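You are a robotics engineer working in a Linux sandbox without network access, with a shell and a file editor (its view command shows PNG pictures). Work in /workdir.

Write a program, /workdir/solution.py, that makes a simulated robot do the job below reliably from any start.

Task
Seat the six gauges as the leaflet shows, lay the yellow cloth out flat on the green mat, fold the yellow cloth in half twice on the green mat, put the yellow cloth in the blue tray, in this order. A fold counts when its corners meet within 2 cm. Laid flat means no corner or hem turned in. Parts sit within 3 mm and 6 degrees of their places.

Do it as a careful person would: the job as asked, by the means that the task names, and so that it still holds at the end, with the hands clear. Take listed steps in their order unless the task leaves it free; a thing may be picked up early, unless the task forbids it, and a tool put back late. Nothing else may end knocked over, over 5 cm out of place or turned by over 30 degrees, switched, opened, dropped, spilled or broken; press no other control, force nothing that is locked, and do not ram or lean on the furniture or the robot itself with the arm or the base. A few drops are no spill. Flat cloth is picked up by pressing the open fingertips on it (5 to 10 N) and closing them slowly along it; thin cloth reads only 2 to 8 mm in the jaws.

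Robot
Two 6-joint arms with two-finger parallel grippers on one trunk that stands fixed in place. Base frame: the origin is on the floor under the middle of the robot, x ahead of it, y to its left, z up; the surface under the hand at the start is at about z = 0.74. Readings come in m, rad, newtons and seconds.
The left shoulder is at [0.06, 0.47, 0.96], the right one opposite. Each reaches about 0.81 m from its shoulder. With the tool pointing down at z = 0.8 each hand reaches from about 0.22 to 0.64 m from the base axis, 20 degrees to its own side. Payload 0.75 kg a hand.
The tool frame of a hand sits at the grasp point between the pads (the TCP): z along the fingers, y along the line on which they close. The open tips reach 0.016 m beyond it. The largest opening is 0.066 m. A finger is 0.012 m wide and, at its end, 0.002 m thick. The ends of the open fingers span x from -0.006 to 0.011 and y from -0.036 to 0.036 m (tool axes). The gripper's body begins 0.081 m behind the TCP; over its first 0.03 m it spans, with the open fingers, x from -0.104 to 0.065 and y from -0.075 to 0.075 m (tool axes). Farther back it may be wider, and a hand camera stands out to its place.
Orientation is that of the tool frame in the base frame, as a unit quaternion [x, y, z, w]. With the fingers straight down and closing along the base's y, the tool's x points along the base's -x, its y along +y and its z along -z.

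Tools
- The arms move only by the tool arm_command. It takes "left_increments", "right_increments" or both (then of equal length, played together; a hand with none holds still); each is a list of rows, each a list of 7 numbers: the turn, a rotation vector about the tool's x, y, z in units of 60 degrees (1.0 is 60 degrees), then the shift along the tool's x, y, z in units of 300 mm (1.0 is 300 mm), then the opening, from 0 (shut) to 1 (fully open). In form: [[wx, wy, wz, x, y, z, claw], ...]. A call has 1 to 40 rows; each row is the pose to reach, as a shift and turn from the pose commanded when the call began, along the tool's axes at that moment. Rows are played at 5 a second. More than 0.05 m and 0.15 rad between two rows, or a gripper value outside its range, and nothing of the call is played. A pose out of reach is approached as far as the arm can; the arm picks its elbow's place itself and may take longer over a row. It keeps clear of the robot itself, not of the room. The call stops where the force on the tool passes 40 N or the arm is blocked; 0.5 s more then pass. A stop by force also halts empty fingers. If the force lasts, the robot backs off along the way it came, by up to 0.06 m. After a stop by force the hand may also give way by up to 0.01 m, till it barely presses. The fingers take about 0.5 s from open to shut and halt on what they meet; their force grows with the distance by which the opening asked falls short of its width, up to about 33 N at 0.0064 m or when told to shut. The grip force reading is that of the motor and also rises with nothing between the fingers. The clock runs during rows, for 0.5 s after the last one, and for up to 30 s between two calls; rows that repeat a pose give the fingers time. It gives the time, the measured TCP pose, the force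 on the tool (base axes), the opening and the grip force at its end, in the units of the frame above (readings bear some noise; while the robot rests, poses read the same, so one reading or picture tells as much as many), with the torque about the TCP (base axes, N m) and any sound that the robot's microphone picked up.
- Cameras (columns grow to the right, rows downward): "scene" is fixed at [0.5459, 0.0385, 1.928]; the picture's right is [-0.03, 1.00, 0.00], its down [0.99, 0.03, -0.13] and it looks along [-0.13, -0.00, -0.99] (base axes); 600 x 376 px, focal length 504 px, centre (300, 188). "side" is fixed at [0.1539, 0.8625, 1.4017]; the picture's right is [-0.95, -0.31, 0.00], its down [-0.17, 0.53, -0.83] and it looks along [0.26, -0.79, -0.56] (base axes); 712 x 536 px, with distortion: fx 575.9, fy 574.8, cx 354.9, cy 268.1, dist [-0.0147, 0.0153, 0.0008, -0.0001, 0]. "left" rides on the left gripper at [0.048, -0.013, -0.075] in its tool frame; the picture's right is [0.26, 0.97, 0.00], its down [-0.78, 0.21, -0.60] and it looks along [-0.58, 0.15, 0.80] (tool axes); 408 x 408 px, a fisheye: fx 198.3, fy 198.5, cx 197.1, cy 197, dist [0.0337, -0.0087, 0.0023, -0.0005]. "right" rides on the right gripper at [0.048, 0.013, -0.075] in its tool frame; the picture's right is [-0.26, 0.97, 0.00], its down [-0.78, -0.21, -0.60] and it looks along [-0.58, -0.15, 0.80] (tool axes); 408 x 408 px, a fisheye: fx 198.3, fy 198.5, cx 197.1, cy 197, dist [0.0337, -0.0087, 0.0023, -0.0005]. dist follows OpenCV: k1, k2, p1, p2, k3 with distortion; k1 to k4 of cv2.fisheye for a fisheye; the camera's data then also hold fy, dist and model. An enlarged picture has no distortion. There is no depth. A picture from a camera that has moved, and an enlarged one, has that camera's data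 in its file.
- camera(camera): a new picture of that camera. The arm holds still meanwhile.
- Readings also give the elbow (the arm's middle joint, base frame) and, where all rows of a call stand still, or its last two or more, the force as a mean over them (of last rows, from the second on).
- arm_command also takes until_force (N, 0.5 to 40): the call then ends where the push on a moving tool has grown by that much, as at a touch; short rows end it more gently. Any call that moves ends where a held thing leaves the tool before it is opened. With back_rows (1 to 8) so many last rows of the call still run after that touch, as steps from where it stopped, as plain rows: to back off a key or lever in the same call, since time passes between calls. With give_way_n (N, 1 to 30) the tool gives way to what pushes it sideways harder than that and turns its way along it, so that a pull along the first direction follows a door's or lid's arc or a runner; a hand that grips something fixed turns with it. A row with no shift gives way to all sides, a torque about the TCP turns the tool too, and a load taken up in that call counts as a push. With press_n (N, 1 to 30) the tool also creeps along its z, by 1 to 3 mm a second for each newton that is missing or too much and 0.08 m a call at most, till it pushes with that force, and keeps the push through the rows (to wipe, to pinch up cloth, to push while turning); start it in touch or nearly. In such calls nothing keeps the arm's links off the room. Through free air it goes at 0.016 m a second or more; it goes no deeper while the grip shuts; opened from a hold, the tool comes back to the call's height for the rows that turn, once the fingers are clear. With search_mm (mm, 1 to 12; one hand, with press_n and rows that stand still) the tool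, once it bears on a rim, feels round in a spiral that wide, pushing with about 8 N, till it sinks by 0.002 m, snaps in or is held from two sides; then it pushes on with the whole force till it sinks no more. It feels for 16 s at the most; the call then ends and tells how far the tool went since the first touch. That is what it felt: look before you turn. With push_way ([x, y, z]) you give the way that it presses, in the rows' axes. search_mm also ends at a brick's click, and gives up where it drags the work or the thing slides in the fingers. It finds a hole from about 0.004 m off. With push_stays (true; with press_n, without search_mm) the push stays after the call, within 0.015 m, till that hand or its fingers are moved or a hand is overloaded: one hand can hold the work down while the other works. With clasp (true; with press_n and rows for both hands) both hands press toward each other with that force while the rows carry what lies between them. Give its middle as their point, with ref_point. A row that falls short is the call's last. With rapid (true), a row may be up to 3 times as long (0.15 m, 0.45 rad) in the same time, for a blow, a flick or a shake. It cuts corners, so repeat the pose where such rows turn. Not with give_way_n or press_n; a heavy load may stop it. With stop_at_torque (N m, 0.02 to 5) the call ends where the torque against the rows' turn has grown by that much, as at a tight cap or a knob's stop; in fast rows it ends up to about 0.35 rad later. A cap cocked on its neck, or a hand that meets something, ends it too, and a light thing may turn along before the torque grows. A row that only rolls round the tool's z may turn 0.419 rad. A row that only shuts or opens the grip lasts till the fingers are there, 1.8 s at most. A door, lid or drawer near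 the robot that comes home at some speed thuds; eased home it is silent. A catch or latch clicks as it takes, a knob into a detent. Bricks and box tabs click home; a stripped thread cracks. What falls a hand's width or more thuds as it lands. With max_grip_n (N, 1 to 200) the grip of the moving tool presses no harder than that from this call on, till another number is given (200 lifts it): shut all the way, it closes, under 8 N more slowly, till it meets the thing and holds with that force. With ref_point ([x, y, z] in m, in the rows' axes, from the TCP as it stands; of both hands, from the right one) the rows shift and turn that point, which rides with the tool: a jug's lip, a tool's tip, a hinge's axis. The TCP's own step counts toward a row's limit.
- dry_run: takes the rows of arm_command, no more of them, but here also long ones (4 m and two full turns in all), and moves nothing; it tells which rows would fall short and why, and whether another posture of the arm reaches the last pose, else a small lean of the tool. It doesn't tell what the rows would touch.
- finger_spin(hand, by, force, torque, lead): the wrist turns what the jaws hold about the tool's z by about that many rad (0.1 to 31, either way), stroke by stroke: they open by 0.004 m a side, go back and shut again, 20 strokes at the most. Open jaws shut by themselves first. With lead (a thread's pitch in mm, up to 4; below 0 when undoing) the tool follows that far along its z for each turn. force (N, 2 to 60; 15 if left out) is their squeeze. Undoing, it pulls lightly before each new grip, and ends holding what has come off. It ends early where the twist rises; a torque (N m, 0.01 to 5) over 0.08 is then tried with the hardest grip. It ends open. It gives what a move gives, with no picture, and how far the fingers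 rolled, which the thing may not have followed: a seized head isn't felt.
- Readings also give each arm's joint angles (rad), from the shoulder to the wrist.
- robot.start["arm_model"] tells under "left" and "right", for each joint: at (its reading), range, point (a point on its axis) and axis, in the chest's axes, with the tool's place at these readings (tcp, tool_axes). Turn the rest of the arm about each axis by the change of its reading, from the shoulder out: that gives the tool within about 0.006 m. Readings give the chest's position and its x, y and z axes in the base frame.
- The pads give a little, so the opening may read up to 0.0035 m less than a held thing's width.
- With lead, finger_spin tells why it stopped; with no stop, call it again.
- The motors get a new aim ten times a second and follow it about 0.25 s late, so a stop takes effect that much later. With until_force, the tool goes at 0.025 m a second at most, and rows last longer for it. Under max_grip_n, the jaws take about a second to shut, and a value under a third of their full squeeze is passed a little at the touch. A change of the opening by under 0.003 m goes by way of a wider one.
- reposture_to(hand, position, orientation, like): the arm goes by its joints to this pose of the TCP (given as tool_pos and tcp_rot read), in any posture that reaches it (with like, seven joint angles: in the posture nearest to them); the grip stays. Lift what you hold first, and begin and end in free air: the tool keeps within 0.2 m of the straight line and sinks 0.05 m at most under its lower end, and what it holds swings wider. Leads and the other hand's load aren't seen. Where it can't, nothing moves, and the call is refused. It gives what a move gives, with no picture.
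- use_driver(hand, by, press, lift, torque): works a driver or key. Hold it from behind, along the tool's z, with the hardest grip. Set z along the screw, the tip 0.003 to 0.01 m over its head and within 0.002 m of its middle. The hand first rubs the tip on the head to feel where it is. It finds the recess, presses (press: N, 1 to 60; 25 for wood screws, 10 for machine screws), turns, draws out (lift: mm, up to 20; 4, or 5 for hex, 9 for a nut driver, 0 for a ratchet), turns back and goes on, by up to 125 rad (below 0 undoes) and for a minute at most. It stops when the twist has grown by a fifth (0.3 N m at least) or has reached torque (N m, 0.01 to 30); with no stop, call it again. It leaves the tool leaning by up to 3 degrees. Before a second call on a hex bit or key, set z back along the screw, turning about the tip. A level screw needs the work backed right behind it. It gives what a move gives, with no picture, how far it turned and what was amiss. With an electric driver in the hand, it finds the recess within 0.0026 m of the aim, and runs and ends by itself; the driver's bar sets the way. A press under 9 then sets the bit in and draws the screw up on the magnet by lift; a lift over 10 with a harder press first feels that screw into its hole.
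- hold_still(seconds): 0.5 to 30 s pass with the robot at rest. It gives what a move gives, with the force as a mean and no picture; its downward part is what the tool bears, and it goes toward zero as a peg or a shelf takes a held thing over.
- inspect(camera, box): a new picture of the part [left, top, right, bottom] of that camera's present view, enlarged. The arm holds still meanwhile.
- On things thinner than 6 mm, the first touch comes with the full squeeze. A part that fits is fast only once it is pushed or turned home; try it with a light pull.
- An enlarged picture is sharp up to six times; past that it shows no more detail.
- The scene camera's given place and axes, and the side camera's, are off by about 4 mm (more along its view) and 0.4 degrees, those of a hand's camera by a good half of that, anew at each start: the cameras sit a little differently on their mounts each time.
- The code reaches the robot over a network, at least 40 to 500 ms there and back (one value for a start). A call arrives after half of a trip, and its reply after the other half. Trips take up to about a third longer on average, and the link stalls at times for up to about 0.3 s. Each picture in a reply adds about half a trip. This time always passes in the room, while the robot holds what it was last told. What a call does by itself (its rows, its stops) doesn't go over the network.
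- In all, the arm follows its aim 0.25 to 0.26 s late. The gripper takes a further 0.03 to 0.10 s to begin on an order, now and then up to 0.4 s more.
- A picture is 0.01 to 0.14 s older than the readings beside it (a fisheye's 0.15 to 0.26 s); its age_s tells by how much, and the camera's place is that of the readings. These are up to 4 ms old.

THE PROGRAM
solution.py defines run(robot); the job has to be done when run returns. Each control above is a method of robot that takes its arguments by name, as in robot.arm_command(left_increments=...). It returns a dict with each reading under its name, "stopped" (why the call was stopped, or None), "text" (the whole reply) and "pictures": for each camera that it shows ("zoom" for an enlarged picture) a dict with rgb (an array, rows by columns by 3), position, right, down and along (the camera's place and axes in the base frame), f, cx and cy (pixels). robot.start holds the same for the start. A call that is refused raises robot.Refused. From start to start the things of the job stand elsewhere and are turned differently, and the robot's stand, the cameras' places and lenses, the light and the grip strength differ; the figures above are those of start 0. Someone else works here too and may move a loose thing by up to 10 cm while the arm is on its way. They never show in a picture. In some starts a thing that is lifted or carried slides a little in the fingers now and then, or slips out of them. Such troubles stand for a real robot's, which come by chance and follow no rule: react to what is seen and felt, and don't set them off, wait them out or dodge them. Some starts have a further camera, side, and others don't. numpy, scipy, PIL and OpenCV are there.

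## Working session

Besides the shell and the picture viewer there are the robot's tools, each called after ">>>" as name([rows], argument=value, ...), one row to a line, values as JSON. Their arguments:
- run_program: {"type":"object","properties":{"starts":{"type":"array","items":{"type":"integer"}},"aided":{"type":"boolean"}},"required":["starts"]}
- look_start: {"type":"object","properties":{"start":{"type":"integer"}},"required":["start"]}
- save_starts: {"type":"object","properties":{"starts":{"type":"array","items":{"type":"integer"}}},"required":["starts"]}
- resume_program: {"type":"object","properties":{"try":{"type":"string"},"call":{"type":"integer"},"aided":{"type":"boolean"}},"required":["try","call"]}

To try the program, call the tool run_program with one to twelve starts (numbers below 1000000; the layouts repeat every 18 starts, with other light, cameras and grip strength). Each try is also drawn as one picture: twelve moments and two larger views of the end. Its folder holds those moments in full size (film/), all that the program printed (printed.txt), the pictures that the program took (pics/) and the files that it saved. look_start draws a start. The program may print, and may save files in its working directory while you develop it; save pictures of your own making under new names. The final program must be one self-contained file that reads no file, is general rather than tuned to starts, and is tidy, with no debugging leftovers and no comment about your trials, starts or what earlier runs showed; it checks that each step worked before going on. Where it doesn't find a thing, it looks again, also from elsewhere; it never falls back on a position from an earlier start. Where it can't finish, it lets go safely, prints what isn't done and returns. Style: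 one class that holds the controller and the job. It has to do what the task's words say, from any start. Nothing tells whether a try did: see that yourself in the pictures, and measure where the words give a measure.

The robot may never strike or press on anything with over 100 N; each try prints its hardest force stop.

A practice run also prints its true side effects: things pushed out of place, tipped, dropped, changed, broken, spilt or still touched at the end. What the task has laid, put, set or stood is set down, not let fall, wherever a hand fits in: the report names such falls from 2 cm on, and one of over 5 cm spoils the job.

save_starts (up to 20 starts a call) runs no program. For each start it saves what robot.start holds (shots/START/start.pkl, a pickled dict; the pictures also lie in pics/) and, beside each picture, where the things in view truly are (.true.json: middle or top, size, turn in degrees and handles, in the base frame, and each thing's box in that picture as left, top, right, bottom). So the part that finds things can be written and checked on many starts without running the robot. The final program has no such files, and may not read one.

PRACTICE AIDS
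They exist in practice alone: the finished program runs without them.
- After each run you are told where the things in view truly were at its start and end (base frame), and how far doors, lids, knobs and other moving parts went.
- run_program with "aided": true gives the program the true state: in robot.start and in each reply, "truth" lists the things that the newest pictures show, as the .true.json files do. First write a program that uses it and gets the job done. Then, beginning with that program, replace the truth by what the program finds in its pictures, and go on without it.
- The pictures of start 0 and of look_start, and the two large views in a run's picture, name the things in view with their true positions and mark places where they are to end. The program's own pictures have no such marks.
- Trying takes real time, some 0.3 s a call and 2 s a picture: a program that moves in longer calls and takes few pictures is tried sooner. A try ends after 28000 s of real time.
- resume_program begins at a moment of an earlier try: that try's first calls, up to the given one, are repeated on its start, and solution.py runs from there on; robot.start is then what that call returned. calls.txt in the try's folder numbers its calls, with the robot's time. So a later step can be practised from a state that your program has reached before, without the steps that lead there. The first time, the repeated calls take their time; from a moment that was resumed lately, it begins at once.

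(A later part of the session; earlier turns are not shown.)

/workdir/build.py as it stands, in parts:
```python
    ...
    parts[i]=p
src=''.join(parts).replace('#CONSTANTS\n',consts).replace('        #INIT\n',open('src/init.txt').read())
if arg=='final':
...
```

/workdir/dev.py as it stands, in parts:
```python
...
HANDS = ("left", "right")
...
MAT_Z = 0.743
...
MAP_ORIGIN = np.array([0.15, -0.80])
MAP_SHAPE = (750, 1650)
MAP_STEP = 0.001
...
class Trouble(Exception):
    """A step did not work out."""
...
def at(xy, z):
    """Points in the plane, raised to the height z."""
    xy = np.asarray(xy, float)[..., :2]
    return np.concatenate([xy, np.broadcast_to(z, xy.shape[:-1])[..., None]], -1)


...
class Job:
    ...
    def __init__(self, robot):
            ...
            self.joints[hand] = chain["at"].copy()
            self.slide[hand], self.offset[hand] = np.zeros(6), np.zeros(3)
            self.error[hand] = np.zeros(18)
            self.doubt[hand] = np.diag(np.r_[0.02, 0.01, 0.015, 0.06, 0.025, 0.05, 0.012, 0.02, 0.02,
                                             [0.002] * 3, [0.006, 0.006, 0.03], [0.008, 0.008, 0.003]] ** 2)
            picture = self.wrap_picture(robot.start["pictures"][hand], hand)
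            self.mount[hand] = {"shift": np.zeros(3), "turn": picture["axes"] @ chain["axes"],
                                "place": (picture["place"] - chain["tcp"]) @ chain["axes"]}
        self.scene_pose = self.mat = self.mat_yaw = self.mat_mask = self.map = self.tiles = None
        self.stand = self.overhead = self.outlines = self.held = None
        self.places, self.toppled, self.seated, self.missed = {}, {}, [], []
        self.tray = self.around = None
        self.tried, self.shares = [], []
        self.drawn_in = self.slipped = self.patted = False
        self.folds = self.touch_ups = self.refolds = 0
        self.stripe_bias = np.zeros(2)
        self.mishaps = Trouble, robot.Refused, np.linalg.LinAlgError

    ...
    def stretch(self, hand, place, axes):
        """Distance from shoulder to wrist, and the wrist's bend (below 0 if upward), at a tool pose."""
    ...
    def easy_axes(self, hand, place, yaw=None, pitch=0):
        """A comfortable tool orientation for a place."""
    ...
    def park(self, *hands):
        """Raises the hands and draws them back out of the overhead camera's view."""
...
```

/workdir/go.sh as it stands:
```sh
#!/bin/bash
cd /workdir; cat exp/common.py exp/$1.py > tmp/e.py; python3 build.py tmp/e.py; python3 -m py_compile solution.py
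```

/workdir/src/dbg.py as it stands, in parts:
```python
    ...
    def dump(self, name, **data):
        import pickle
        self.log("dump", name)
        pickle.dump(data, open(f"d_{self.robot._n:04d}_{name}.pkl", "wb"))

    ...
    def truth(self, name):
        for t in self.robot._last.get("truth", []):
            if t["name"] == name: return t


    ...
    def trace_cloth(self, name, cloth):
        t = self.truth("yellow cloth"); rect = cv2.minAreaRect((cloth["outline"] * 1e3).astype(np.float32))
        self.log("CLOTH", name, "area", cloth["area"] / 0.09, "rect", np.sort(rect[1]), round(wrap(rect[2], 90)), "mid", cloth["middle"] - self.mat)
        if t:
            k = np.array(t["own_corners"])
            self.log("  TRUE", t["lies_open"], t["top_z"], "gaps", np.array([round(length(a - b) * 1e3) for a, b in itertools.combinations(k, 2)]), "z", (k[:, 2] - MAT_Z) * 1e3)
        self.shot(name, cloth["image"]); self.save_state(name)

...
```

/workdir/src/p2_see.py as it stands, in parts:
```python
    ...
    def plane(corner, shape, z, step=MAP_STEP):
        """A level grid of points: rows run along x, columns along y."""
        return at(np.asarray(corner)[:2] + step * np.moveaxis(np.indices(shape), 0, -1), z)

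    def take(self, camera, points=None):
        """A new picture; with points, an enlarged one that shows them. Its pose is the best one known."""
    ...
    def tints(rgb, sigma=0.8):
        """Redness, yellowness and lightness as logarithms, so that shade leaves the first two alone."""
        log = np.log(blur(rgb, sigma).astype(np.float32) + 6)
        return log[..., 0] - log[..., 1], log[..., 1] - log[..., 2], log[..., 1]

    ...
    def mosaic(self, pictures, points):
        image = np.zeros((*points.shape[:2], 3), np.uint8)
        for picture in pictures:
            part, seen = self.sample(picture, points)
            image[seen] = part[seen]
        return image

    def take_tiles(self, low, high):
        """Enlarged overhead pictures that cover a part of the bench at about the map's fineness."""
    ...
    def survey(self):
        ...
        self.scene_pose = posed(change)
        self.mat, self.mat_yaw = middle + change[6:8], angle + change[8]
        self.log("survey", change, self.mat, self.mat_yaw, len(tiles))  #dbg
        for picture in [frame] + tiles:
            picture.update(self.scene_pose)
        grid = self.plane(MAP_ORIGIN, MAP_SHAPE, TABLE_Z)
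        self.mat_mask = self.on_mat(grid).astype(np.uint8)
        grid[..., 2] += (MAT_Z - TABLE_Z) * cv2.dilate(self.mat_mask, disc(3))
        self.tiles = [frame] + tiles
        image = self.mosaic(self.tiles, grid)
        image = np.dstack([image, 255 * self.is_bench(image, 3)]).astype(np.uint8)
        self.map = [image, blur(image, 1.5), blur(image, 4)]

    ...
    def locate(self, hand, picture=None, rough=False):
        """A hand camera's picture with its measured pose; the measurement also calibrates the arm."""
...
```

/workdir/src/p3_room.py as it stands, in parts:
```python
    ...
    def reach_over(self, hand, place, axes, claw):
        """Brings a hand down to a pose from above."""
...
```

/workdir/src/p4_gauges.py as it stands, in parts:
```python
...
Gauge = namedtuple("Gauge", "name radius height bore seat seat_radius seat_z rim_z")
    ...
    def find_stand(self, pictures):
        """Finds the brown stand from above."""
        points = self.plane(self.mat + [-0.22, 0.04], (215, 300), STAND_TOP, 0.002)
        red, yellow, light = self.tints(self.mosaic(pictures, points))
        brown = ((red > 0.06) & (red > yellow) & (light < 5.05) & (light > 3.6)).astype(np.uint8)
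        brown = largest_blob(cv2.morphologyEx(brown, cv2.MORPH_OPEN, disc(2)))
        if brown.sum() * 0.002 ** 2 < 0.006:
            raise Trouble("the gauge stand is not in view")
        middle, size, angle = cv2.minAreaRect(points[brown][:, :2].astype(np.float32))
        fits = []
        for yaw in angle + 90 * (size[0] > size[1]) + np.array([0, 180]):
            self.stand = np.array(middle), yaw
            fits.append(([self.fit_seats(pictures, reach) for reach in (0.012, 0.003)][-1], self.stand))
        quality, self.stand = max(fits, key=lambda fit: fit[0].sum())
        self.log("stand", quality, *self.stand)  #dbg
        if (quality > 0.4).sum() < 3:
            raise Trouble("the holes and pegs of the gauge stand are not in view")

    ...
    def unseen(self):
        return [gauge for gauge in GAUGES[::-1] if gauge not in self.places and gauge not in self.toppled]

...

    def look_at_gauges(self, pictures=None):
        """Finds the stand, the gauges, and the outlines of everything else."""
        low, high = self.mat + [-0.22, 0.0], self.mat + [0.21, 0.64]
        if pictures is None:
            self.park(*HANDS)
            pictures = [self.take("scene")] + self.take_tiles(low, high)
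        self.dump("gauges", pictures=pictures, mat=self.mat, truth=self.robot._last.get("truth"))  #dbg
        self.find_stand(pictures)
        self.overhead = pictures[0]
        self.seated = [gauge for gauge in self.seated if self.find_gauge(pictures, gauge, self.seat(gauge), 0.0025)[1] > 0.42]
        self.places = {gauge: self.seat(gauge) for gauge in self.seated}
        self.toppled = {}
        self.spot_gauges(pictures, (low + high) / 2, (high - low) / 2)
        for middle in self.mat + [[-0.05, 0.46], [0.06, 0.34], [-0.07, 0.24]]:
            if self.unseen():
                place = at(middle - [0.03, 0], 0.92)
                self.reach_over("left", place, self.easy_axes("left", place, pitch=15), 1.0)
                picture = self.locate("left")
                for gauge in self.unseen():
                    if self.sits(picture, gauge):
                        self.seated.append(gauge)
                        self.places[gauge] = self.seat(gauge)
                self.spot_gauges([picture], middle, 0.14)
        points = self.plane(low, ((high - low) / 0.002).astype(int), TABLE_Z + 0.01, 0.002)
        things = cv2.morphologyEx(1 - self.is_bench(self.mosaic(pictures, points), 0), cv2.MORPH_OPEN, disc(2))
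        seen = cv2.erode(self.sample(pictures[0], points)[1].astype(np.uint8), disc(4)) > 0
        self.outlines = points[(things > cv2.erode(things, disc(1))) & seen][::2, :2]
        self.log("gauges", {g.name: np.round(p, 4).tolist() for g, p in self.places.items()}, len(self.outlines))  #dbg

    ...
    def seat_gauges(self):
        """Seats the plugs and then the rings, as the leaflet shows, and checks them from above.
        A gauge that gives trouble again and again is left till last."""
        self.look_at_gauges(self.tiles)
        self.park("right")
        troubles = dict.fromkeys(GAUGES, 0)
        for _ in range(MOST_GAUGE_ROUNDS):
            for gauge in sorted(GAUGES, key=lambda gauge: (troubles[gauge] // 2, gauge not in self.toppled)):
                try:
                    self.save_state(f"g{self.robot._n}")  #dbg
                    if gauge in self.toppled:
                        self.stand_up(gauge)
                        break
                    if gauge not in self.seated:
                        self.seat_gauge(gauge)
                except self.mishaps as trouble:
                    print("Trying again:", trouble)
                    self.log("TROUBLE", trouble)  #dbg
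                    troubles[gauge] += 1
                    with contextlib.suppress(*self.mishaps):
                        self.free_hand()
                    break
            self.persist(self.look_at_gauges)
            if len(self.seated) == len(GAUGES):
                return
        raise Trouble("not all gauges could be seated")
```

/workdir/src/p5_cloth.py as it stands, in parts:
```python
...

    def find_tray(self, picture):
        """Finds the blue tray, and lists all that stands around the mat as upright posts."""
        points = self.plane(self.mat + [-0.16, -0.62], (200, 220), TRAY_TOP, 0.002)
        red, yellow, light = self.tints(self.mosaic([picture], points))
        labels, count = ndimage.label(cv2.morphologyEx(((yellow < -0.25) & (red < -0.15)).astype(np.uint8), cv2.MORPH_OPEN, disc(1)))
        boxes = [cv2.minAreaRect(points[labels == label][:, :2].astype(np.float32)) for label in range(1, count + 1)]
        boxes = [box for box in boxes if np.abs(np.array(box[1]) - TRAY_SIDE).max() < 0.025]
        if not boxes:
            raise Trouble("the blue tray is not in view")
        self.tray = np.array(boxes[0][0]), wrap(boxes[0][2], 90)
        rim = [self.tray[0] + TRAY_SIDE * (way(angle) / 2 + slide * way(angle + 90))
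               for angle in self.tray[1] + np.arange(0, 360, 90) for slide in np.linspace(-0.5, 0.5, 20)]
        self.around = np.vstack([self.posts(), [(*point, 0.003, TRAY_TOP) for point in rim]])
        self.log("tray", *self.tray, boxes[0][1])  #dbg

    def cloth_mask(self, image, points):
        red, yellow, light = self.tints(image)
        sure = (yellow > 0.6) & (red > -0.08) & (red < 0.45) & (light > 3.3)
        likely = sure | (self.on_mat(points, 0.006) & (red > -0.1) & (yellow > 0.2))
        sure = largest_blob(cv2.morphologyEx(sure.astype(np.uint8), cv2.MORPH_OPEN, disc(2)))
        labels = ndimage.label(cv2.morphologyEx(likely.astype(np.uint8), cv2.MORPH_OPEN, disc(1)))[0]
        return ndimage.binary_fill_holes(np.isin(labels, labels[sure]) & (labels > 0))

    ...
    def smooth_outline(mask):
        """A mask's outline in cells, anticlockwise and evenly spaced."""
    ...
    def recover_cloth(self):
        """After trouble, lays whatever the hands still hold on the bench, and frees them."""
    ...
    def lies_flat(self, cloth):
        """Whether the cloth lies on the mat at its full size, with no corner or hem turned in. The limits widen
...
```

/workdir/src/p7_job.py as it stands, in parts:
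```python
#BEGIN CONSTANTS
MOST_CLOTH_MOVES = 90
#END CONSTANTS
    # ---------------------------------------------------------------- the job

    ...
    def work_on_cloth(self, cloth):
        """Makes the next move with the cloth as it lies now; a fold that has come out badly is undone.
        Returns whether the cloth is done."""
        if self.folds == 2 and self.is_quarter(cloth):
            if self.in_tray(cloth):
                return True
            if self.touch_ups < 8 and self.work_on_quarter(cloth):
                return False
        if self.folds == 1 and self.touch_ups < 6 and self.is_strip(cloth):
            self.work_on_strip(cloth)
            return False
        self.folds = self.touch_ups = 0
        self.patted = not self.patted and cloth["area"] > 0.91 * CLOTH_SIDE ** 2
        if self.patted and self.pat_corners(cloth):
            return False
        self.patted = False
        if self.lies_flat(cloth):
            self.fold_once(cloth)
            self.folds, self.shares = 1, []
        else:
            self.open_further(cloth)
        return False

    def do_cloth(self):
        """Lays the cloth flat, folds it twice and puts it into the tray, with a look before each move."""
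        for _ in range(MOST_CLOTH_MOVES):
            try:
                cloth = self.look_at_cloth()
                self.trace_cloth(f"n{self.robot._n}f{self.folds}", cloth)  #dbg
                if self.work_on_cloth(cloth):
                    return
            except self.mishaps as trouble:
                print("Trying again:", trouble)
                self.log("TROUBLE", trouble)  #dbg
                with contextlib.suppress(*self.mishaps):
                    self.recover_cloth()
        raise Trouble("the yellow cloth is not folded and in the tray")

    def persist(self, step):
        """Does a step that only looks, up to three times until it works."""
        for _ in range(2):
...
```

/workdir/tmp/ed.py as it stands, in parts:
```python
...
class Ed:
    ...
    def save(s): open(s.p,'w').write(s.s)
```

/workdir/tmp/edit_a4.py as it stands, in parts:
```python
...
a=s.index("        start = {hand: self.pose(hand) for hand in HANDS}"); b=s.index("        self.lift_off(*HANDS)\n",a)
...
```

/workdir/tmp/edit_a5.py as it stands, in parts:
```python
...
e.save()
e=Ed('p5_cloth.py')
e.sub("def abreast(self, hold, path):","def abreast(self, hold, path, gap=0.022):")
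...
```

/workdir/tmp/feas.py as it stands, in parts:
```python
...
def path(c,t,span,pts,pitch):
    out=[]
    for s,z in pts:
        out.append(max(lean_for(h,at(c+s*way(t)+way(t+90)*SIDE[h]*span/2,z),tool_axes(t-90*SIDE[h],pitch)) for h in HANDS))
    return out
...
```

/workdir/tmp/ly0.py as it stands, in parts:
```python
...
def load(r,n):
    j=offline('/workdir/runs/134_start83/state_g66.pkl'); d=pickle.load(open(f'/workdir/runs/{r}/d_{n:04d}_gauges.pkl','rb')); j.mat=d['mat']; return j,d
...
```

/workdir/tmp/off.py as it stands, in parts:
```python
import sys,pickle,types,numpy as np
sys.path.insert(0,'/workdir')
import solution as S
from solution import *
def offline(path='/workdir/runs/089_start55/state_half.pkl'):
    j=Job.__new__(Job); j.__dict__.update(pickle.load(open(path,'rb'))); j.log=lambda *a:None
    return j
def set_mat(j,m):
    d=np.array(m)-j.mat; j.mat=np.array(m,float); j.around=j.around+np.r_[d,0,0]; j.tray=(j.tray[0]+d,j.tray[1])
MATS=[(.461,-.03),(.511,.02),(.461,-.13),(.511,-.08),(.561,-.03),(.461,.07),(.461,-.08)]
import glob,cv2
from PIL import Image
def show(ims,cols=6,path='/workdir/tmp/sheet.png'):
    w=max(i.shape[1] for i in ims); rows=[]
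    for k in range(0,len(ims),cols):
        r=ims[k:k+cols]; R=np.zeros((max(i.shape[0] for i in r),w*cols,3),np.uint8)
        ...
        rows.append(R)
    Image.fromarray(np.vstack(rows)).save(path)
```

```bash
cd /workdir; grep -n "self.tiles\|look_at_gauges(" src/*.py | grep -v dbg; cat > tmp/edit1.py <<'E'
import sys; sys.path.insert(0,'tmp'); from ed import Ed
s=open('src/p3_room.py').read().rstrip('\n')+'''

    def look_from(self, hand, middle, z=0.92):
        """A hand camera's picture of the bench around a point."""
        place = at(middle - [0.03, 0], z)
        self.reach_over(hand, place, self.easy_axes(hand, place, pitch=15), 1.0)
        return self.locate(hand)
'''
open('src/p3_room.py','w').write(s)
e=Ed('p4_gauges.py')
e.sub('''    def look_at_gauges(self, pictures=None):
        """Finds the stand, the gauges, and the outlines of everything else."""
        low, high = self.mat + [-0.22, 0.0], self.mat + [0.21, 0.64]
        if pictures is None:
            self.park(*HANDS)
            pictures = [self.take("scene")] + self.take_tiles(low, high)
''','''    def look_at_gauges(self):
        """Finds the stand, the gauges, and the outlines of everything else. What the overhead camera
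        does not show, the left hand's camera looks for."""
        low, high = self.mat + [-0.22, 0.0], self.mat + [0.21, 0.64]
        views = self.mat + [[-0.05, 0.46], [0.06, 0.34], [-0.07, 0.24]]
        self.park(*HANDS)
        pictures = [self.take("scene")] + self.take_tiles(low, high)
''')
e.sub('''        self.find_stand(pictures)
        self.overhead''','''        try:
            self.find_stand(pictures)
        except Trouble:
            self.find_stand([self.look_from("left", views[1], 0.95)])
        self.overhead''')
e.sub('''        for middle in self.mat + [[-0.05, 0.46], [0.06, 0.34], [-0.07, 0.24]]:
            if self.unseen():
                place = at(middle - [0.03, 0], 0.92)
                self.reach_over("left", place, self.easy_axes("left", place, pitch=15), 1.0)
                picture = self.locate("left")
''','''        for middle in views:
            if self.unseen():
                picture = self.look_from("left", middle)
''')
e.sub('''        self.look_at_gauges(self.tiles)
        self.park("right")
''','''        self.persist(self.look_at_gauges)
''')
e.save()
e=Ed('p2_see.py')
e.sub('''        self.tiles = [frame] + tiles
        image = self.mosaic(self.tiles, grid)''','''        image = self.mosaic([frame] + tiles, grid)''')
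e.save()
e=Ed('p5_cloth.py')
e.sub('def find_tray(self, picture):','def find_tray(self, pictures):')
e.sub('self.tints(self.mosaic([picture], points))\n        labels, count = ndimage.label(cv2.morphologyEx(((yellow < -0.25)','self.tints(self.mosaic(pictures, points))\n        labels, count = ndimage.label(cv2.morphologyEx(((yellow < -0.25)')
e.rep('look_at_cloth','''    def spot_cloth(self, pictures):
        """The corners of a box around the cloth. The tray is found anew too, unless the cloth hides it."""
        try:
            self.find_tray(pictures)
        except Trouble:
            if self.tray is None:
                raise
        points = self.plane(MAP_ORIGIN, np.array(MAP_SHAPE) // 3, MAT_Z, 3 * MAP_STEP)
        near = np.abs(points[..., :2] - self.mat - [-0.02, -0.15]) < [0.235, 0.5]
        mask = self.cloth_mask(self.mosaic(pictures, points) * near.all(-1, keepdims=True), points)
        if mask.sum() * (3 * MAP_STEP) ** 2 < 0.004:
            raise Trouble("the yellow cloth is not in view")
        return points[mask][:, :2].min(0) - 0.03, points[mask][:, :2].max(0) + 0.03

    def look_at_cloth(self):
        """The cloth from above, with both hands out of the way; failing that, from the right hand's camera."""
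        self.park(*HANDS)
        pictures = [self.take("scene")]
        try:
            low, high = self.spot_cloth(pictures)
            pictures += self.take_tiles(low + 0.02, high - 0.02)
        except Trouble:
            pictures = [self.look_from("right", self.mat + [0.02, y], 1.05) for y in (-0.08, -0.34)]
            self.park("right")
            low, high = self.spot_cloth(pictures)
        points = self.plane(low, ((high - low) / MAP_STEP).astype(int), MAT_Z + 0.002)
        image = self.mosaic(pictures, points)
        cloth = {"image": image, "origin": low, "mask": self.cloth_mask(image, points)}
        cloth["outline"] = low + MAP_STEP * self.smooth_outline(cloth["mask"])
        cloth["area"] = cloth["mask"].sum() * MAP_STEP ** 2
        self.dump("cloth", cloth=cloth, truth=self.truth("yellow cloth"), mat=self.mat)  #dbg
        return cloth
''')
e.save()
e=Ed('p7_job.py')
e.sub('        if self.lies_flat(cloth):\n','        if self.lies_flat(cloth) and self.setbacks < 3:\n')
e.sub('''                if self.work_on_cloth(cloth):
                    return
''','''                if self.work_on_cloth(cloth):
                    return
                self.setbacks = 0
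''')
e.sub('''                    self.recover_cloth()
        raise''','''                    self.recover_cloth()
                self.setbacks += 1
                if self.setbacks > MOST_SETBACKS:
                    break
        raise''')
e.sub('MOST_CLOTH_MOVES = 90\n','MOST_CLOTH_MOVES = 90\nMOST_SETBACKS = 12\n')
e.save()
s=open('src/init.txt').read()
s=s.replace("self.refolds = 0","self.refolds = self.setbacks = 0").replace(" = self.map = self.tiles = None"," = self.map = None")
open('src/init.txt','w').write(s)
E
python3 tmp/edit1.py; grep -n '"middle"\|\.tiles' src/*.py; ./go.sh e68; python3 - <<'E'
import sys; sys.path.insert(0,'/workdir/tmp')
from off import *
j=offline('/workdir/runs/157_start88/state_n160f0.pkl')
for m in MATS:
    set_mat(j,m); r=[]
    for hand,mid,z in (('left',j.mat+[0.06,0.34],.95),('right',j.mat+[0.02,-0.08],1.05),('right',j.mat+[0.02,-0.34],1.05)):
        p=at(mid-[0.03,0],z); a=j.easy_axes(hand,p,pitch=15); r.append((round(np.degrees(np.arccos(-a[2,2]))),np.round(j.stretch(hand,p,a),2).tolist()))
    print(m,r)
E
```

```text
src/p2_see.py:196:        self.tiles = [frame] + tiles
src/p2_see.py:197:        image = self.mosaic(self.tiles, grid)
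src/p4_gauges.py:230:    def look_at_gauges(self, pictures=None):
src/p4_gauges.py:547:        self.look_at_gauges(self.tiles)
src/dbg.py:66:        self.log("CLOTH", name, "area", cloth["area"] / 0.09, "rect", np.sort(rect[1]), round(wrap(rect[2], 90)), "mid", cloth["middle"] - self.mat)
(0.461, -0.03) [(15, [0.45, 0.99]), (16, [0.55, 1.41]), (15, [0.45, 1.26])]
(0.511, 0.02) [(15, [0.48, 1.04]), (34, [0.55, 1.04]), (15, [0.5, 1.31])]
(0.461, -0.13) [(15, [0.49, 1.06]), (15, [0.5, 1.32]), (15, [0.44, 1.25])]
(0.511, -0.08) [(15, [0.51, 1.1]), (18, [0.55, 1.37]), (15, [0.48, 1.29])]
(0.561, -0.03) [(15, [0.54, 1.17]), (36, [0.55, 0.99]), (15, [0.53, 1.37])]
(0.461, 0.07) [(15, [0.42, 0.96]), (34, [0.55, 1.04]), (15, [0.48, 1.28])]
(0.461, -0.08) [(15, [0.47, 1.02]), (15, [0.53, 1.37]), (15, [0.44, 1.25])]
```

```bash
cd /workdir; sed -i 's/, "mid", cloth\["middle"\] - self.mat)/)/' src/dbg.py; grep -n "middle" src/dbg.py; ./go.sh e68; python3 - <<'E'
import sys; sys.path.insert(0,'/workdir/tmp')
from off import *
d=pickle.load(open('/workdir/runs/157_start88/d_0142_gauges.pkl','rb'))
j=offline('/workdir/runs/157_start88/state_n144f0.pkl')
class R: _n=1; _last={}; Refused=KeyError
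j.robot=R(); j.park=lambda *a:None; j.take=lambda c:d['pictures'][0]; j.take_tiles=lambda a,b:[]; j.dump=lambda *a,**k:None; j.truth=lambda n:None
c=j.look_at_cloth(); print(c['area']/.09, c.keys())
j.save_state=lambda n:None; j.trace_mask=lambda *a:None; j.pics=False
j.trace_cloth('x',c)
j.take_tiles=lambda a,b:d['pictures'][1:]
j.look_at_gauges(); print(len(j.seated))
j.setbacks=j.refolds=0
j.spread=lambda p:print('spread'); j.fetch=lambda g:print('fetch'); j.trace_pair=lambda p:None
print(j.work_on_cloth(c))
E
rm -f state_x.pkl; grep -n "def save_state" -A3 solution.py | cut -c1-150
```

```text
2289:    def save_state(self, name):
2290-        import pickle
2291-        pickle.dump({k: v for k, v in self.__dict__.items() if k not in ("robot", "mishaps", "_f", "_t", "_np", "_calls")}, open(f"state_{name}.p
2292-        self.log("STATE", name)Traceback (most recent call last):
  File "<stdin>", line 7, in <module>
  File "/workdir/solution.py", line 1397, in look_at_cloth
    low, high = self.spot_cloth(pictures)
                ~~~~~~~~~~~~~~~^^^^^^^^^^
  File "/workdir/solution.py", line 1381, in spot_cloth
    self.find_tray(pictures)
    ~~~~~~~~~~~~~~^^^^^^^^^^
  File "/workdir/solution.py", line 1367, in find_tray
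    self.around = np.vstack([self.posts(), [(*point, 0.003, TRAY_TOP) for point in rim]])
                             ~~~~~~~~~~^^
  File "/workdir/solution.py", line 1058, in posts
    posts = [(x, y, gauge.radius, z + gauge.height) for gauge, (x, y, z) in self.places.items() if gauge != but]
                    ^^^^^^^^^^^^
AttributeError: 'tuple' object has no attribute 'radius'
```

```bash
cd /workdir; python3 - <<'E'
import sys; sys.path.insert(0,'/workdir/tmp')
from off import *
d=pickle.load(open('/workdir/runs/157_start88/d_0142_gauges.pkl','rb'))
j=offline('/workdir/runs/157_start88/state_n144f0.pkl')
j.places={Gauge(*g):p for g,p in j.places.items()}; j.seated=[Gauge(*g) for g in j.seated]; j.missed=[]
class R: _n=1; _last={}; Refused=KeyError
j.robot=R(); j.park=lambda *a:None; j.take=lambda c:d['pictures'][0]; j.take_tiles=lambda a,b:[]; j.dump=lambda *a,**k:None; j.truth=lambda n:None
c=j.look_at_cloth(); print(c['area']/.09, c.keys())
j.save_state=lambda n:None; j.trace_mask=lambda *a:None; j.pics=False
j.trace_cloth('x',c)
j.take_tiles=lambda a,b:d['pictures'][1:]
j.look_at_gauges(); print(len(j.seated))
j.setbacks=j.refolds=0
j.spread=lambda p:print('spread'); j.fetch=lambda g:print('fetch'); j.trace_pair=lambda p:None
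print(j.work_on_cloth(c))
E
ls *.png *.pkl 2>/dev/null | head
```

```text
0.18065555555555554 dict_keys(['image', 'origin', 'mask', 'outline', 'area'])
6
fetch
False
```

>>> run_program(starts=[96,97,98,99,100,101,102,103,104,105,106,107], aided=true)

```text
start 96: the program ran to its end; ended at 787 s after 410 calls; force stops 0; side effects: none; picture: runs/162_start96/film.png
truly, at the start (base frame, m): green plug gauge middle [0.294, 0.396, 0.778], turned 69.0 degrees; orange plug gauge middle [0.315, 0.206, 0.778], turned -22.0 degrees; blue plug gauge middle [0.388, 0.422, 0.778], turned 13.0 degrees; black plug gauge middle [0.303, 0.262, 0.778], turned -62.0 degrees; small ring gauge middle [0.421, 0.352, 0.748], turned 102.0 degrees; large ring gauge middle [0.43, 0.277, 0.75], turned -69.0 degrees; yellow cloth middle [0.384, -0.366, 0.762], its own corners [[0.311, -0.377, 0.755], [0.346, -0.46, 0.742], [0.34, -0.42, 0.781], [0.427, -0.267, 0.741]], 21% lying open; green mat top [0.461, -0.03, 0.743], turned 90.0 degrees; cloth tray top [0.586, -0.365, 0.744], turned -90.0 degrees; gauge stand middle [0.536, 0.305, 0.762], turned -90.0 degrees
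truly, at the end (base frame, m): green plug gauge middle [0.294, 0.396, 0.778], turned 69.0 degrees; orange plug gauge middle [0.577, 0.329, 0.792], turned 8.0 degrees; blue plug gauge middle [0.575, 0.279, 0.792], turned 41.0 degrees; black plug gauge middle [0.574, 0.227, 0.792], turned 24.0 degrees; small ring gauge middle [0.522, 0.351, 0.778], turned -178.0 degrees; large ring gauge middle [0.52, 0.259, 0.78], turned -137.0 degrees; yellow cloth middle [0.384, -0.366, 0.762], its own corners [[0.311, -0.377, 0.755], [0.346, -0.46, 0.742], [0.34, -0.42, 0.781], [0.427, -0.267, 0.741]], 21% lying open; green mat top [0.461, -0.03, 0.743], turned 90.0 degrees; cloth tray top [0.586, -0.365, 0.744], turned -90.0 degrees
Trying again: the green plug gauge is not in view
Trying again: the green plug gauge is not in view
Trying again: the black plug gauge is no longer where it stood
Trying again: the black plug gauge is no longer where it stood
Trying again: the small ring gauge has turned in the fingers
Trying again: the green plug gauge is not in view
Trying again: the green plug gauge is not in view
Trying again: the fingers missed the black plug gauge
Trying again: the green plug gauge is not in view
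Trying again: the black plug gauge is not in view
Trying again: the green plug gauge is not in view
Trying again: the black plug gauge is not in view
Trying again: the black plug gauge is not in view
Trying again: the green plug gauge is not in view
Trying again: the green plug gauge is not in view
Trying again: the black plug gauge is not in view
Trying again: the black plug gauge is not in view
Trying again: the green plug gauge is not in view
Trying again: the fingers missed the black plug gauge
Trying again: the green plug gauge is not in view
Giving up: not all gauges could be seated
Not done: seat the six gauges; lay the yellow cloth flat, fold it twice and put it in the blue tray

start 97: the program ran to its end; ended at 1415 s after 769 calls; force stops 0; side effects: none; picture: runs/162_start97/film.png
truly, at the start (base frame, m): green plug gauge middle [0.484, 0.467, 0.778], turned 177.0 degrees; orange plug gauge middle [0.368, 0.253, 0.778], turned -34.0 degrees; blue plug gauge middle [0.544, 0.392, 0.778], turned 83.0 degrees; black plug gauge middle [0.435, 0.273, 0.778], turned -10.0 degrees; small ring gauge middle [0.456, 0.35, 0.748], turned 23.0 degrees; large ring gauge middle [0.429, 0.206, 0.75], turned -86.0 degrees; yellow cloth middle [0.392, -0.421, 0.762], its own corners [[0.32, -0.421, 0.77], [0.367, -0.497, 0.742], [0.356, -0.473, 0.777], [0.414, -0.316, 0.741]], 20% lying open; green mat top [0.511, -0.08, 0.743], turned 90.0 degrees; cloth tray top [0.636, -0.415, 0.744], turned -90.0 degrees; gauge stand middle [0.586, 0.255, 0.762], turned -90.0 degrees
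truly, at the end (base frame, m): green plug gauge middle [0.617, 0.331, 0.792], turned -155.0 degrees; orange plug gauge middle [0.617, 0.282, 0.792], turned 32.0 degrees; blue plug gauge middle [0.618, 0.232, 0.792], turned 130.0 degrees; black plug gauge middle [0.618, 0.18, 0.792], turned 62.0 degrees; small ring gauge middle [0.562, 0.302, 0.778], turned 41.0 degrees; large ring gauge middle [0.563, 0.21, 0.78], turned -19.0 degrees; yellow cloth middle [0.488, -0.078, 0.745], its own corners [[0.346, -0.228, 0.746], [0.63, -0.209, 0.755], [0.624, 0.074, 0.751], [0.337, 0.05, 0.747]], 98% lying open; green mat top [0.511, -0.08, 0.743], turned 90.0 degrees; cloth tray top [0.636, -0.415, 0.744], turned -90.0 degrees; gauge stand middle [0.588, 0.254, 0.762], turned -89.0 degrees; blue tray middle [0.636, -0.415, 0.755], turned -90.0 degrees
Trying again: the large ring gauge has turned in the fingers
Trying again: the right hand does not hold the cloth

start 98: the program ran to its end; ended at 1526 s after 866 calls; force stops 0; side effects: none; picture: runs/162_start98/film.png
truly, at the start (base frame, m): green plug gauge middle [0.49, 0.268, 0.778], turned -117.0 degrees; orange plug gauge middle [0.486, 0.221, 0.778], turned 19.0 degrees; blue plug gauge middle [0.332, 0.305, 0.778], turned -124.0 degrees; black plug gauge middle [0.34, 0.245, 0.778], turned -2.0 degrees; small ring gauge middle [0.446, 0.375, 0.748], turned 133.0 degrees; large ring gauge middle [0.476, 0.478, 0.75], turned 43.0 degrees; yellow cloth middle [0.382, -0.397, 0.761], its own corners [[0.317, -0.393, 0.763], [0.343, -0.469, 0.742], [0.319, -0.442, 0.769], [0.428, -0.301, 0.741]], 20% lying open; green mat top [0.511, -0.03, 0.743], turned 90.0 degrees; cloth tray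 top [0.636, -0.365, 0.744], turned -90.0 degrees; gauge stand middle [0.586, 0.305, 0.762], turned -90.0 degrees
truly, at the end (base frame, m): green plug gauge middle [0.619, 0.38, 0.792], turned -102.0 degrees; orange plug gauge middle [0.619, 0.332, 0.792], turned 34.0 degrees; blue plug gauge middle [0.619, 0.282, 0.792], turned -41.0 degrees; black plug gauge middle [0.619, 0.23, 0.792], turned 83.0 degrees; small ring gauge middle [0.565, 0.353, 0.778], turned 134.0 degrees; large ring gauge middle [0.564, 0.26, 0.78], turned 24.0 degrees; yellow cloth middle [0.501, -0.03, 0.746], its own corners [[0.644, -0.177, 0.749], [0.371, -0.157, 0.758], [0.351, 0.104, 0.749], [0.641, 0.117, 0.744]], 93% lying open; green mat top [0.511, -0.03, 0.743], turned 90.0 degrees; cloth tray top [0.636, -0.365, 0.744], turned -90.0 degrees; gauge stand middle [0.589, 0.304, 0.762], turned -90.0 degrees; blue tray middle [0.636, -0.365, 0.755], turned -90.0 degrees
Trying again: the large ring gauge has turned in the fingers

start 99: the program ran to its end; ended at 739 s after 420 calls; force stops 1, the hardest at 40 N; side effects: none; picture: runs/162_start99/film.png
truly, at the start (base frame, m): green plug gauge middle [0.307, 0.277, 0.778], turned 156.0 degrees; orange plug gauge middle [0.371, 0.408, 0.778], turned 45.0 degrees; blue plug gauge middle [0.406, 0.279, 0.778], turned -116.0 degrees; black plug gauge middle [0.29, 0.517, 0.778], turned -46.0 degrees; small ring gauge middle [0.443, 0.486, 0.748], turned 22.0 degrees; large ring gauge middle [0.301, 0.215, 0.75], turned 109.0 degrees; yellow cloth middle [0.4, -0.42, 0.763], its own corners [[0.307, -0.442, 0.751], [0.355, -0.51, 0.742], [0.355, -0.478, 0.781], [0.47, -0.29, 0.743]], 25% lying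 open; green mat top [0.461, -0.03, 0.743], turned 90.0 degrees; cloth tray top [0.586, -0.365, 0.744], turned -90.0 degrees; gauge stand middle [0.536, 0.305, 0.762], turned -90.0 degrees
truly, at the end (base frame, m): green plug gauge middle [0.568, 0.38, 0.792], turned -179.0 degrees; orange plug gauge middle [0.568, 0.332, 0.792], turned 41.0 degrees; blue plug gauge middle [0.568, 0.282, 0.792], turned -107.0 degrees; black plug gauge middle [0.568, 0.23, 0.792], turned 57.0 degrees; small ring gauge middle [0.513, 0.352, 0.778], turned 6.0 degrees; large ring gauge middle [0.513, 0.26, 0.78], turned 141.0 degrees; yellow cloth middle [0.598, -0.362, 0.75], its own corners [[0.667, -0.296, 0.745], [0.677, -0.309, 0.751], [0.676, -0.304, 0.747], [0.673, -0.311, 0.746]], 26% lying open; green mat top [0.461, -0.03, 0.743], turned 90.0 degrees; cloth tray top [0.586, -0.365, 0.744], turned -90.0 degrees
Trying again: a pose is out of reach
Trying again: the right hand does not hold the cloth
All done.

start 100: the program ran to its end; ended at 1718 s after 965 calls; force stops 0; side effects: none; picture: runs/162_start100/film.png
truly, at the start (base frame, m): green plug gauge middle [0.439, 0.33, 0.778], turned -18.0 degrees; orange plug gauge middle [0.383, 0.235, 0.778], turned 7.0 degrees; blue plug gauge middle [0.54, 0.399, 0.778], turned 71.0 degrees; black plug gauge middle [0.468, 0.26, 0.778], turned 7.0 degrees; small ring gauge middle [0.485, 0.468, 0.748], turned 75.0 degrees; large ring gauge middle [0.53, 0.251, 0.75], turned 88.0 degrees; yellow cloth middle [0.457, -0.421, 0.761], its own corners [[0.392, -0.425, 0.773], [0.47, -0.495, 0.742], [0.448, -0.486, 0.743], [0.451, -0.3, 0.741]], 21% lying open; green mat top [0.561, -0.03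, 0.743], turned 90.0 degrees; cloth tray top [0.686, -0.365, 0.744], turned -90.0 degrees; gauge stand middle [0.636, 0.305, 0.762], turned -90.0 degrees
truly, at the end (base frame, m): green plug gauge middle [0.685, 0.375, 0.792], turned 31.0 degrees; orange plug gauge middle [0.682, 0.327, 0.792], turned 87.0 degrees; blue plug gauge middle [0.678, 0.277, 0.792], turned 129.0 degrees; black plug gauge middle [0.675, 0.226, 0.792], turned 70.0 degrees; small ring gauge middle [0.628, 0.351, 0.778], turned -6.0 degrees; large ring gauge middle [0.623, 0.259, 0.78], turned 92.0 degrees; yellow cloth middle [0.62, -0.038, 0.749], its own corners [[0.522, 0.1, 0.744], [0.533, -0.177, 0.744], [0.612, -0.183, 0.744], [0.63, 0.102, 0.752]], 60% lying open; green mat top [0.561, -0.03, 0.743], turned 90.0 degrees; leaflet middle [0.864, 0.035, 0.873], turned -90.0 degrees; gauge stand middle [0.65, 0.301, 0.762], turned -94.0 degrees; blue tray middle [0.686, -0.365, 0.755], turned -90.0 degrees; knurled spindle nut middle [0.606, 0.54, 0.749], turned -90.0 degrees
Trying again: a pose is out of reach
Trying again: the small ring gauge has turned in the fingers
Trying again: stopped in row 2 (right hand): the held thing left the tool; the commanded pose is now the measured one
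Trying again: the right hand does not hold the cloth
Trying again: the right hand does not hold the cloth
Trying again: the right hand does not hold the cloth

start 101: the program ran to its end; ended at 1426 s after 785 calls; force stops 1, the hardest at 40 N; side effects: none; picture: runs/162_start101/film.png
truly, at the start (base frame, m): green plug gauge middle [0.415, 0.409, 0.778], turned 58.0 degrees; orange plug gauge middle [0.345, 0.155, 0.778], turned -159.0 degrees; blue plug gauge middle [0.331, 0.231, 0.778], turned 63.0 degrees; black plug gauge middle [0.43, 0.14, 0.778], turned 1.0 degrees; small ring gauge middle [0.335, 0.406, 0.748], turned -140.0 degrees; large ring gauge middle [0.422, 0.241, 0.75], turned 90.0 degrees; yellow cloth middle [0.362, -0.429, 0.763], its own corners [[0.284, -0.436, 0.756], [0.348, -0.496, 0.742], [0.31, -0.474, 0.768], [0.378, -0.315, 0.741]], 20% lying open; green mat top [0.461, -0.08, 0.743], turned 90.0 degrees; cloth tray top [0.586, -0.415, 0.744], turned -90.0 degrees; gauge stand middle [0.536, 0.255, 0.762], turned -90.0 degrees; blue tray middle [0.586, -0.415, 0.755], turned -90.0 degrees; knurled spindle nut middle [0.506, 0.49, 0.749], turned -90.0 degrees; leaflet middle [0.802, -0.054, 0.873], turned -95.0 degrees
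truly, at the end (base frame, m): green plug gauge middle [0.566, 0.331, 0.792], turned 52.0 degrees; orange plug gauge middle [0.566, 0.283, 0.792], turned -133.0 degrees; blue plug gauge middle [0.566, 0.233, 0.792], turned 139.0 degrees; black plug gauge middle [0.566, 0.181, 0.792], turned 24.0 degrees; small ring gauge middle [0.51, 0.302, 0.778], turned -148.0 degrees; large ring gauge middle [0.511, 0.21, 0.78], turned 94.0 degrees; yellow cloth middle [0.532, -0.097, 0.761], its own corners [[0.598, 0.019, 0.744], [0.403, -0.058, 0.756], [0.561, -0.132, 0.744], [0.505, -0.112, 0.753]], 29% lying open; green mat top [0.461, -0.08, 0.743], turned 90.0 degrees; cloth tray top [0.586, -0.415, 0.744], turned -90.0 degrees; leaflet middle [0.802, -0.054, 0.873], turned -95.0 degrees; gauge stand middle [0.536, 0.255, 0.762], turned -90.0 degrees; blue tray middle [0.586, -0.415, 0.755], turned -90.0 degrees
Trying again: the left hand does not hold the cloth
Trying again: stopped in row 2 (left hand): the held thing left the tool; the commanded pose is now the measured one
Trying again: stopped in row 9 (left hand): the held thing left the tool; the commanded pose is now the measured one

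start 102: the program ran to its end; ended at 1206 s after 638 calls; force stops 1, the hardest at 40 N; side effects: none; picture: runs/162_start102/film.png
truly, at the start (base frame, m): green plug gauge middle [0.332, 0.485, 0.778], turned -101.0 degrees; orange plug gauge middle [0.366, 0.378, 0.778], turned 106.0 degrees; blue plug gauge middle [0.48, 0.399, 0.778], turned 97.0 degrees; black plug gauge middle [0.334, 0.264, 0.778], turned -15.0 degrees; small ring gauge middle [0.461, 0.469, 0.748], turned -41.0 degrees; large ring gauge middle [0.438, 0.297, 0.75], turned 126.0 degrees; yellow cloth middle [0.408, -0.368, 0.761], its own corners [[0.333, -0.391, 0.744], [0.402, -0.44, 0.742], [0.384, -0.418, 0.787], [0.423, -0.282, 0.745]], 19% lying open; green mat top [0.511, 0.02, 0.743], turned 90.0 degrees; cloth tray top [0.636, -0.315, 0.744], turned -90.0 degrees; gauge stand middle [0.586, 0.355, 0.762], turned -90.0 degrees
truly, at the end (base frame, m): green plug gauge middle [0.63, 0.429, 0.792], turned -16.0 degrees; orange plug gauge middle [0.629, 0.381, 0.792], turned 163.0 degrees; blue plug gauge middle [0.627, 0.331, 0.792], turned 132.0 degrees; black plug gauge middle [0.626, 0.279, 0.792], turned 62.0 degrees; small ring gauge middle [0.574, 0.402, 0.778], turned -25.0 degrees; large ring gauge middle [0.572, 0.31, 0.78], turned 133.0 degrees; yellow cloth middle [0.639, -0.311, 0.75], its own corners [[0.711, -0.247, 0.755], [0.709, -0.253, 0.759], [0.694, -0.232, 0.745], [0.7, -0.24, 0.751]], 26% lying open; green mat top [0.511, 0.02, 0.743], turned 90.0 degrees; cloth tray top [0.636, -0.315, 0.744], turned -90.0 degrees
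Trying again: the small ring gauge has turned in the fingers
Trying again: stopped in row 7 (left hand): the held thing left the tool; the commanded pose is now the measured one
All done.

start 103: the program ran to its end; ended at 1225 s after 704 calls; force stops 1, the hardest at 40 N; side effects: none; picture: runs/162_start103/film.png
truly, at the start (base frame, m): green plug gauge middle [0.359, 0.174, 0.778], turned -91.0 degrees; orange plug gauge middle [0.333, 0.307, 0.778], turned -92.0 degrees; blue plug gauge middle [0.471, 0.324, 0.778], turned 86.0 degrees; black plug gauge middle [0.445, 0.153, 0.778], turned -140.0 degrees; small ring gauge middle [0.463, 0.446, 0.748], turned -178.0 degrees; large ring gauge middle [0.409, 0.326, 0.75], turned -81.0 degrees; yellow cloth middle [0.409, -0.432, 0.763], its own corners [[0.337, -0.394, 0.744], [0.349, -0.484, 0.742], [0.338, -0.452, 0.766], [0.486, -0.335, 0.748]], 19% lying open; green mat top [0.511, -0.08, 0.743], turned 90.0 degrees; cloth tray top [0.636, -0.415, 0.744], turned -90.0 degrees
truly, at the end (base frame, m): green plug gauge middle [0.614, 0.331, 0.792], turned -21.0 degrees; orange plug gauge middle [0.615, 0.283, 0.792], turned -23.0 degrees; blue plug gauge middle [0.617, 0.232, 0.792], turned 144.0 degrees; black plug gauge middle [0.618, 0.18, 0.792], turned -57.0 degrees; small ring gauge middle [0.56, 0.301, 0.778], turned 149.0 degrees; large ring gauge middle [0.562, 0.209, 0.78], turned -20.0 degrees; yellow cloth middle [0.634, -0.419, 0.752], its own corners [[0.703, -0.354, 0.752], [0.693, -0.361, 0.752], [0.706, -0.364, 0.748], [0.708, -0.365, 0.75]], 24% lying open; green mat top [0.511, -0.08, 0.743], turned 90.0 degrees; cloth tray top [0.631, -0.42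, 0.744], turned -91.0 degrees
Trying again: the small ring gauge has turned in the fingers
Trying again: the small ring gauge has turned in the fingers
Trying again: the yellow cloth is out of reach
All done.

start 104: the program ran to its end; ended at 1234 s after 688 calls; force stops 1, the hardest at 40 N; side effects: none; picture: runs/162_start104/film.png
truly, at the start (base frame, m): green plug gauge middle [0.35, 0.393, 0.778], turned 177.0 degrees; orange plug gauge middle [0.418, 0.213, 0.781], turned -116.0 degrees; blue plug gauge middle [0.476, 0.512, 0.778], turned -85.0 degrees; black plug gauge middle [0.399, 0.496, 0.778], turned -141.0 degrees; small ring gauge middle [0.483, 0.32, 0.748], turned 43.0 degrees; large ring gauge middle [0.402, 0.31, 0.75], turned -91.0 degrees; yellow cloth middle [0.394, -0.362, 0.764], its own corners [[0.318, -0.344, 0.757], [0.355, -0.442, 0.742], [0.347, -0.409, 0.781], [0.435, -0.266, 0.741]], 21% lying open; green mat top [0.511, 0.02, 0.743], turned 90.0 degrees; cloth tray top [0.636, -0.315, 0.744], turned -90.0 degrees; gauge stand middle [0.586, 0.355, 0.762], turned -90.0 degrees
truly, at the end (base frame, m): green plug gauge middle [0.618, 0.431, 0.792], turned -101.0 degrees; orange plug gauge middle [0.618, 0.383, 0.792], turned -88.0 degrees; blue plug gauge middle [0.618, 0.333, 0.792], turned -65.0 degrees; black plug gauge middle [0.618, 0.281, 0.792], turned -104.0 degrees; small ring gauge middle [0.563, 0.402, 0.778], turned 56.0 degrees; large ring gauge middle [0.563, 0.311, 0.78], turned -84.0 degrees; yellow cloth middle [0.632, -0.302, 0.749], its own corners [[0.706, -0.236, 0.747], [0.706, -0.241, 0.753], [0.707, -0.25, 0.759], [0.694, -0.229, 0.745]], 26% lying open; green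 mat top [0.511, 0.02, 0.743], turned 90.0 degrees; cloth tray top [0.636, -0.315, 0.744], turned -90.0 degrees
Trying again: stopped in row 11 (left hand): the held thing left the tool; the commanded pose is now the measured one
Trying again: the left hand does not hold the cloth
All done.

start 105: the program ran to its end; ended at 726 s after 396 calls; force stops 1, the hardest at 40 N; side effects: none; picture: runs/162_start105/film.png
truly, at the start (base frame, m): green plug gauge middle [0.438, 0.48, 0.778], turned -110.0 degrees; orange plug gauge middle [0.315, 0.436, 0.778], turned 6.0 degrees; blue plug gauge middle [0.32, 0.218, 0.778], turned 172.0 degrees; black plug gauge middle [0.373, 0.493, 0.778], turned 66.0 degrees; small ring gauge middle [0.355, 0.381, 0.748], turned -170.0 degrees; large ring gauge middle [0.398, 0.239, 0.75], turned 81.0 degrees; yellow cloth middle [0.332, -0.375, 0.765], its own corners [[0.259, -0.36, 0.77], [0.308, -0.45, 0.742], [0.286, -0.42, 0.764], [0.373, -0.27, 0.741]], 18% lying open; green mat top [0.461, -0.03, 0.743], turned 90.0 degrees; cloth tray top [0.586, -0.365, 0.744], turned -90.0 degrees; gauge stand middle [0.536, 0.305, 0.762], turned -90.0 degrees
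truly, at the end (base frame, m): green plug gauge middle [0.567, 0.381, 0.792], turned -124.0 degrees; orange plug gauge middle [0.566, 0.333, 0.792], turned 105.0 degrees; blue plug gauge middle [0.565, 0.283, 0.792], turned -165.0 degrees; black plug gauge middle [0.564, 0.231, 0.792], turned 90.0 degrees; small ring gauge middle [0.512, 0.354, 0.778], turned -169.0 degrees; large ring gauge middle [0.509, 0.262, 0.78], turned 81.0 degrees; yellow cloth middle [0.595, -0.361, 0.75], its own corners [[0.678, -0.301, 0.747], [0.674, -0.32, 0.754], [0.678, -0.326, 0.758], [0.668, -0.299, 0.745]], 26% lying open; green mat top [0.461, -0.03, 0.743], turned 90.0 degrees; cloth tray top [0.586, -0.365, 0.744], turned -90.0 degrees
Trying again: stopped in row 19 (left hand): the held thing left the tool; the commanded pose is now the measured one
Trying again: the left wrist would have to flip
All done.

start 106: the program ran to its end; ended at 1403 s after 818 calls; force stops 1, the hardest at 40 N; side effects: none; picture: runs/162_start106/film.png
truly, at the start (base frame, m): green plug gauge middle [0.338, 0.543, 0.778], turned -98.0 degrees; orange plug gauge middle [0.458, 0.4, 0.778], turned -89.0 degrees; blue plug gauge middle [0.478, 0.53, 0.778], turned 167.0 degrees; black plug gauge middle [0.407, 0.16, 0.781], turned 106.0 degrees; small ring gauge middle [0.359, 0.411, 0.748], turned -135.0 degrees; large ring gauge middle [0.369, 0.298, 0.75], turned 19.0 degrees; yellow cloth middle [0.426, -0.344, 0.762], its own corners [[0.357, -0.361, 0.767], [0.436, -0.405, 0.742], [0.392, -0.397, 0.786], [0.451, -0.241, 0.741]], 20% lying open; green mat top [0.511, 0.02, 0.743], turned 90.0 degrees; cloth tray top [0.636, -0.315, 0.744], turned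 -90.0 degrees; gauge stand middle [0.586, 0.355, 0.762], turned -90.0 degrees; knurled spindle nut middle [0.556, 0.59, 0.749], turned -90.0 degrees; ball bearing middle [0.415, 0.672, 0.746], turned -91.0 degrees; encoder disc middle [0.512, 0.676, 0.746], turned -86.0 degrees; spindle housing middle [0.608, 0.669, 0.773], turned -97.0 degrees
truly, at the end (base frame, m): green plug gauge middle [0.619, 0.43, 0.792], turned -33.0 degrees; orange plug gauge middle [0.62, 0.382, 0.792], turned -48.0 degrees; blue plug gauge middle [0.62, 0.332, 0.792], turned -175.0 degrees; black plug gauge middle [0.62, 0.28, 0.792], turned 179.0 degrees; small ring gauge middle [0.564, 0.402, 0.778], turned -132.0 degrees; large ring gauge middle [0.565, 0.31, 0.78], turned 31.0 degrees; yellow cloth middle [0.499, 0.011, 0.745], its own corners [[0.353, -0.127, 0.75], [0.637, -0.136, 0.749], [0.645, 0.158, 0.744], [0.354, 0.15, 0.744]], 96% lying open; green mat top [0.511, 0.02, 0.743], turned 90.0 degrees; cloth tray top [0.635, -0.315, 0.744], turned -90.0 degrees; gauge stand middle [0.589, 0.354, 0.762], turned -90.0 degrees; blue tray middle [0.635, -0.315, 0.755], turned -90.0 degrees
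Trying again: the right hand does not hold the cloth
Trying again: stopped in row 3 (left hand): the held thing left the tool; the commanded pose is now the measured one
Trying again: stopped in row 4 (left hand): the held thing left the tool; the commanded pose is now the measured one

start 107: the program ran to its end; ended at 702 s after 359 calls; force stops 1, the hardest at 40 N; side effects: none; picture: runs/162_start107/film.png
truly, at the start (base frame, m): green plug gauge middle [0.506, 0.319, 0.778], turned -67.0 degrees; orange plug gauge middle [0.402, 0.352, 0.778], turned -3.0 degrees; blue plug gauge middle [0.618, 0.44, 0.778], turned -175.0 degrees; black plug gauge middle [0.472, 0.488, 0.778], turned 120.0 degrees; small ring gauge middle [0.433, 0.279, 0.748], turned -109.0 degrees; large ring gauge middle [0.522, 0.233, 0.75], turned -77.0 degrees; yellow cloth middle [0.497, -0.386, 0.764], its own corners [[0.4, -0.36, 0.753], [0.467, -0.468, 0.742], [0.448, -0.445, 0.771], [0.538, -0.296, 0.744]], 19% lying open; green mat top [0.561, -0.03, 0.743], turned 90.0 degrees; cloth tray top [0.686, -0.365, 0.744], turned -90.0 degrees; blue tray middle [0.686, -0.365, 0.755], turned -90.0 degrees
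truly, at the end (base frame, m): green plug gauge middle [0.669, 0.38, 0.792], turned -17.0 degrees; orange plug gauge middle [0.669, 0.332, 0.792], turned 46.0 degrees; blue plug gauge middle [0.669, 0.282, 0.792], turned -149.0 degrees; black plug gauge middle [0.669, 0.23, 0.792], turned 155.0 degrees; small ring gauge middle [0.614, 0.352, 0.778], turned -93.0 degrees; large ring gauge middle [0.614, 0.26, 0.78], turned -72.0 degrees; yellow cloth middle [0.697, -0.357, 0.75], its own corners [[0.776, -0.295, 0.749], [0.774, -0.299, 0.754], [0.769, -0.304, 0.745], [0.774, -0.306, 0.746]], 25% lying open; green mat top [0.561, -0.03, 0.743], turned 90.0 degrees; cloth tray top [0.685, -0.365, 0.744], turned -90.0 degrees
All done.
```

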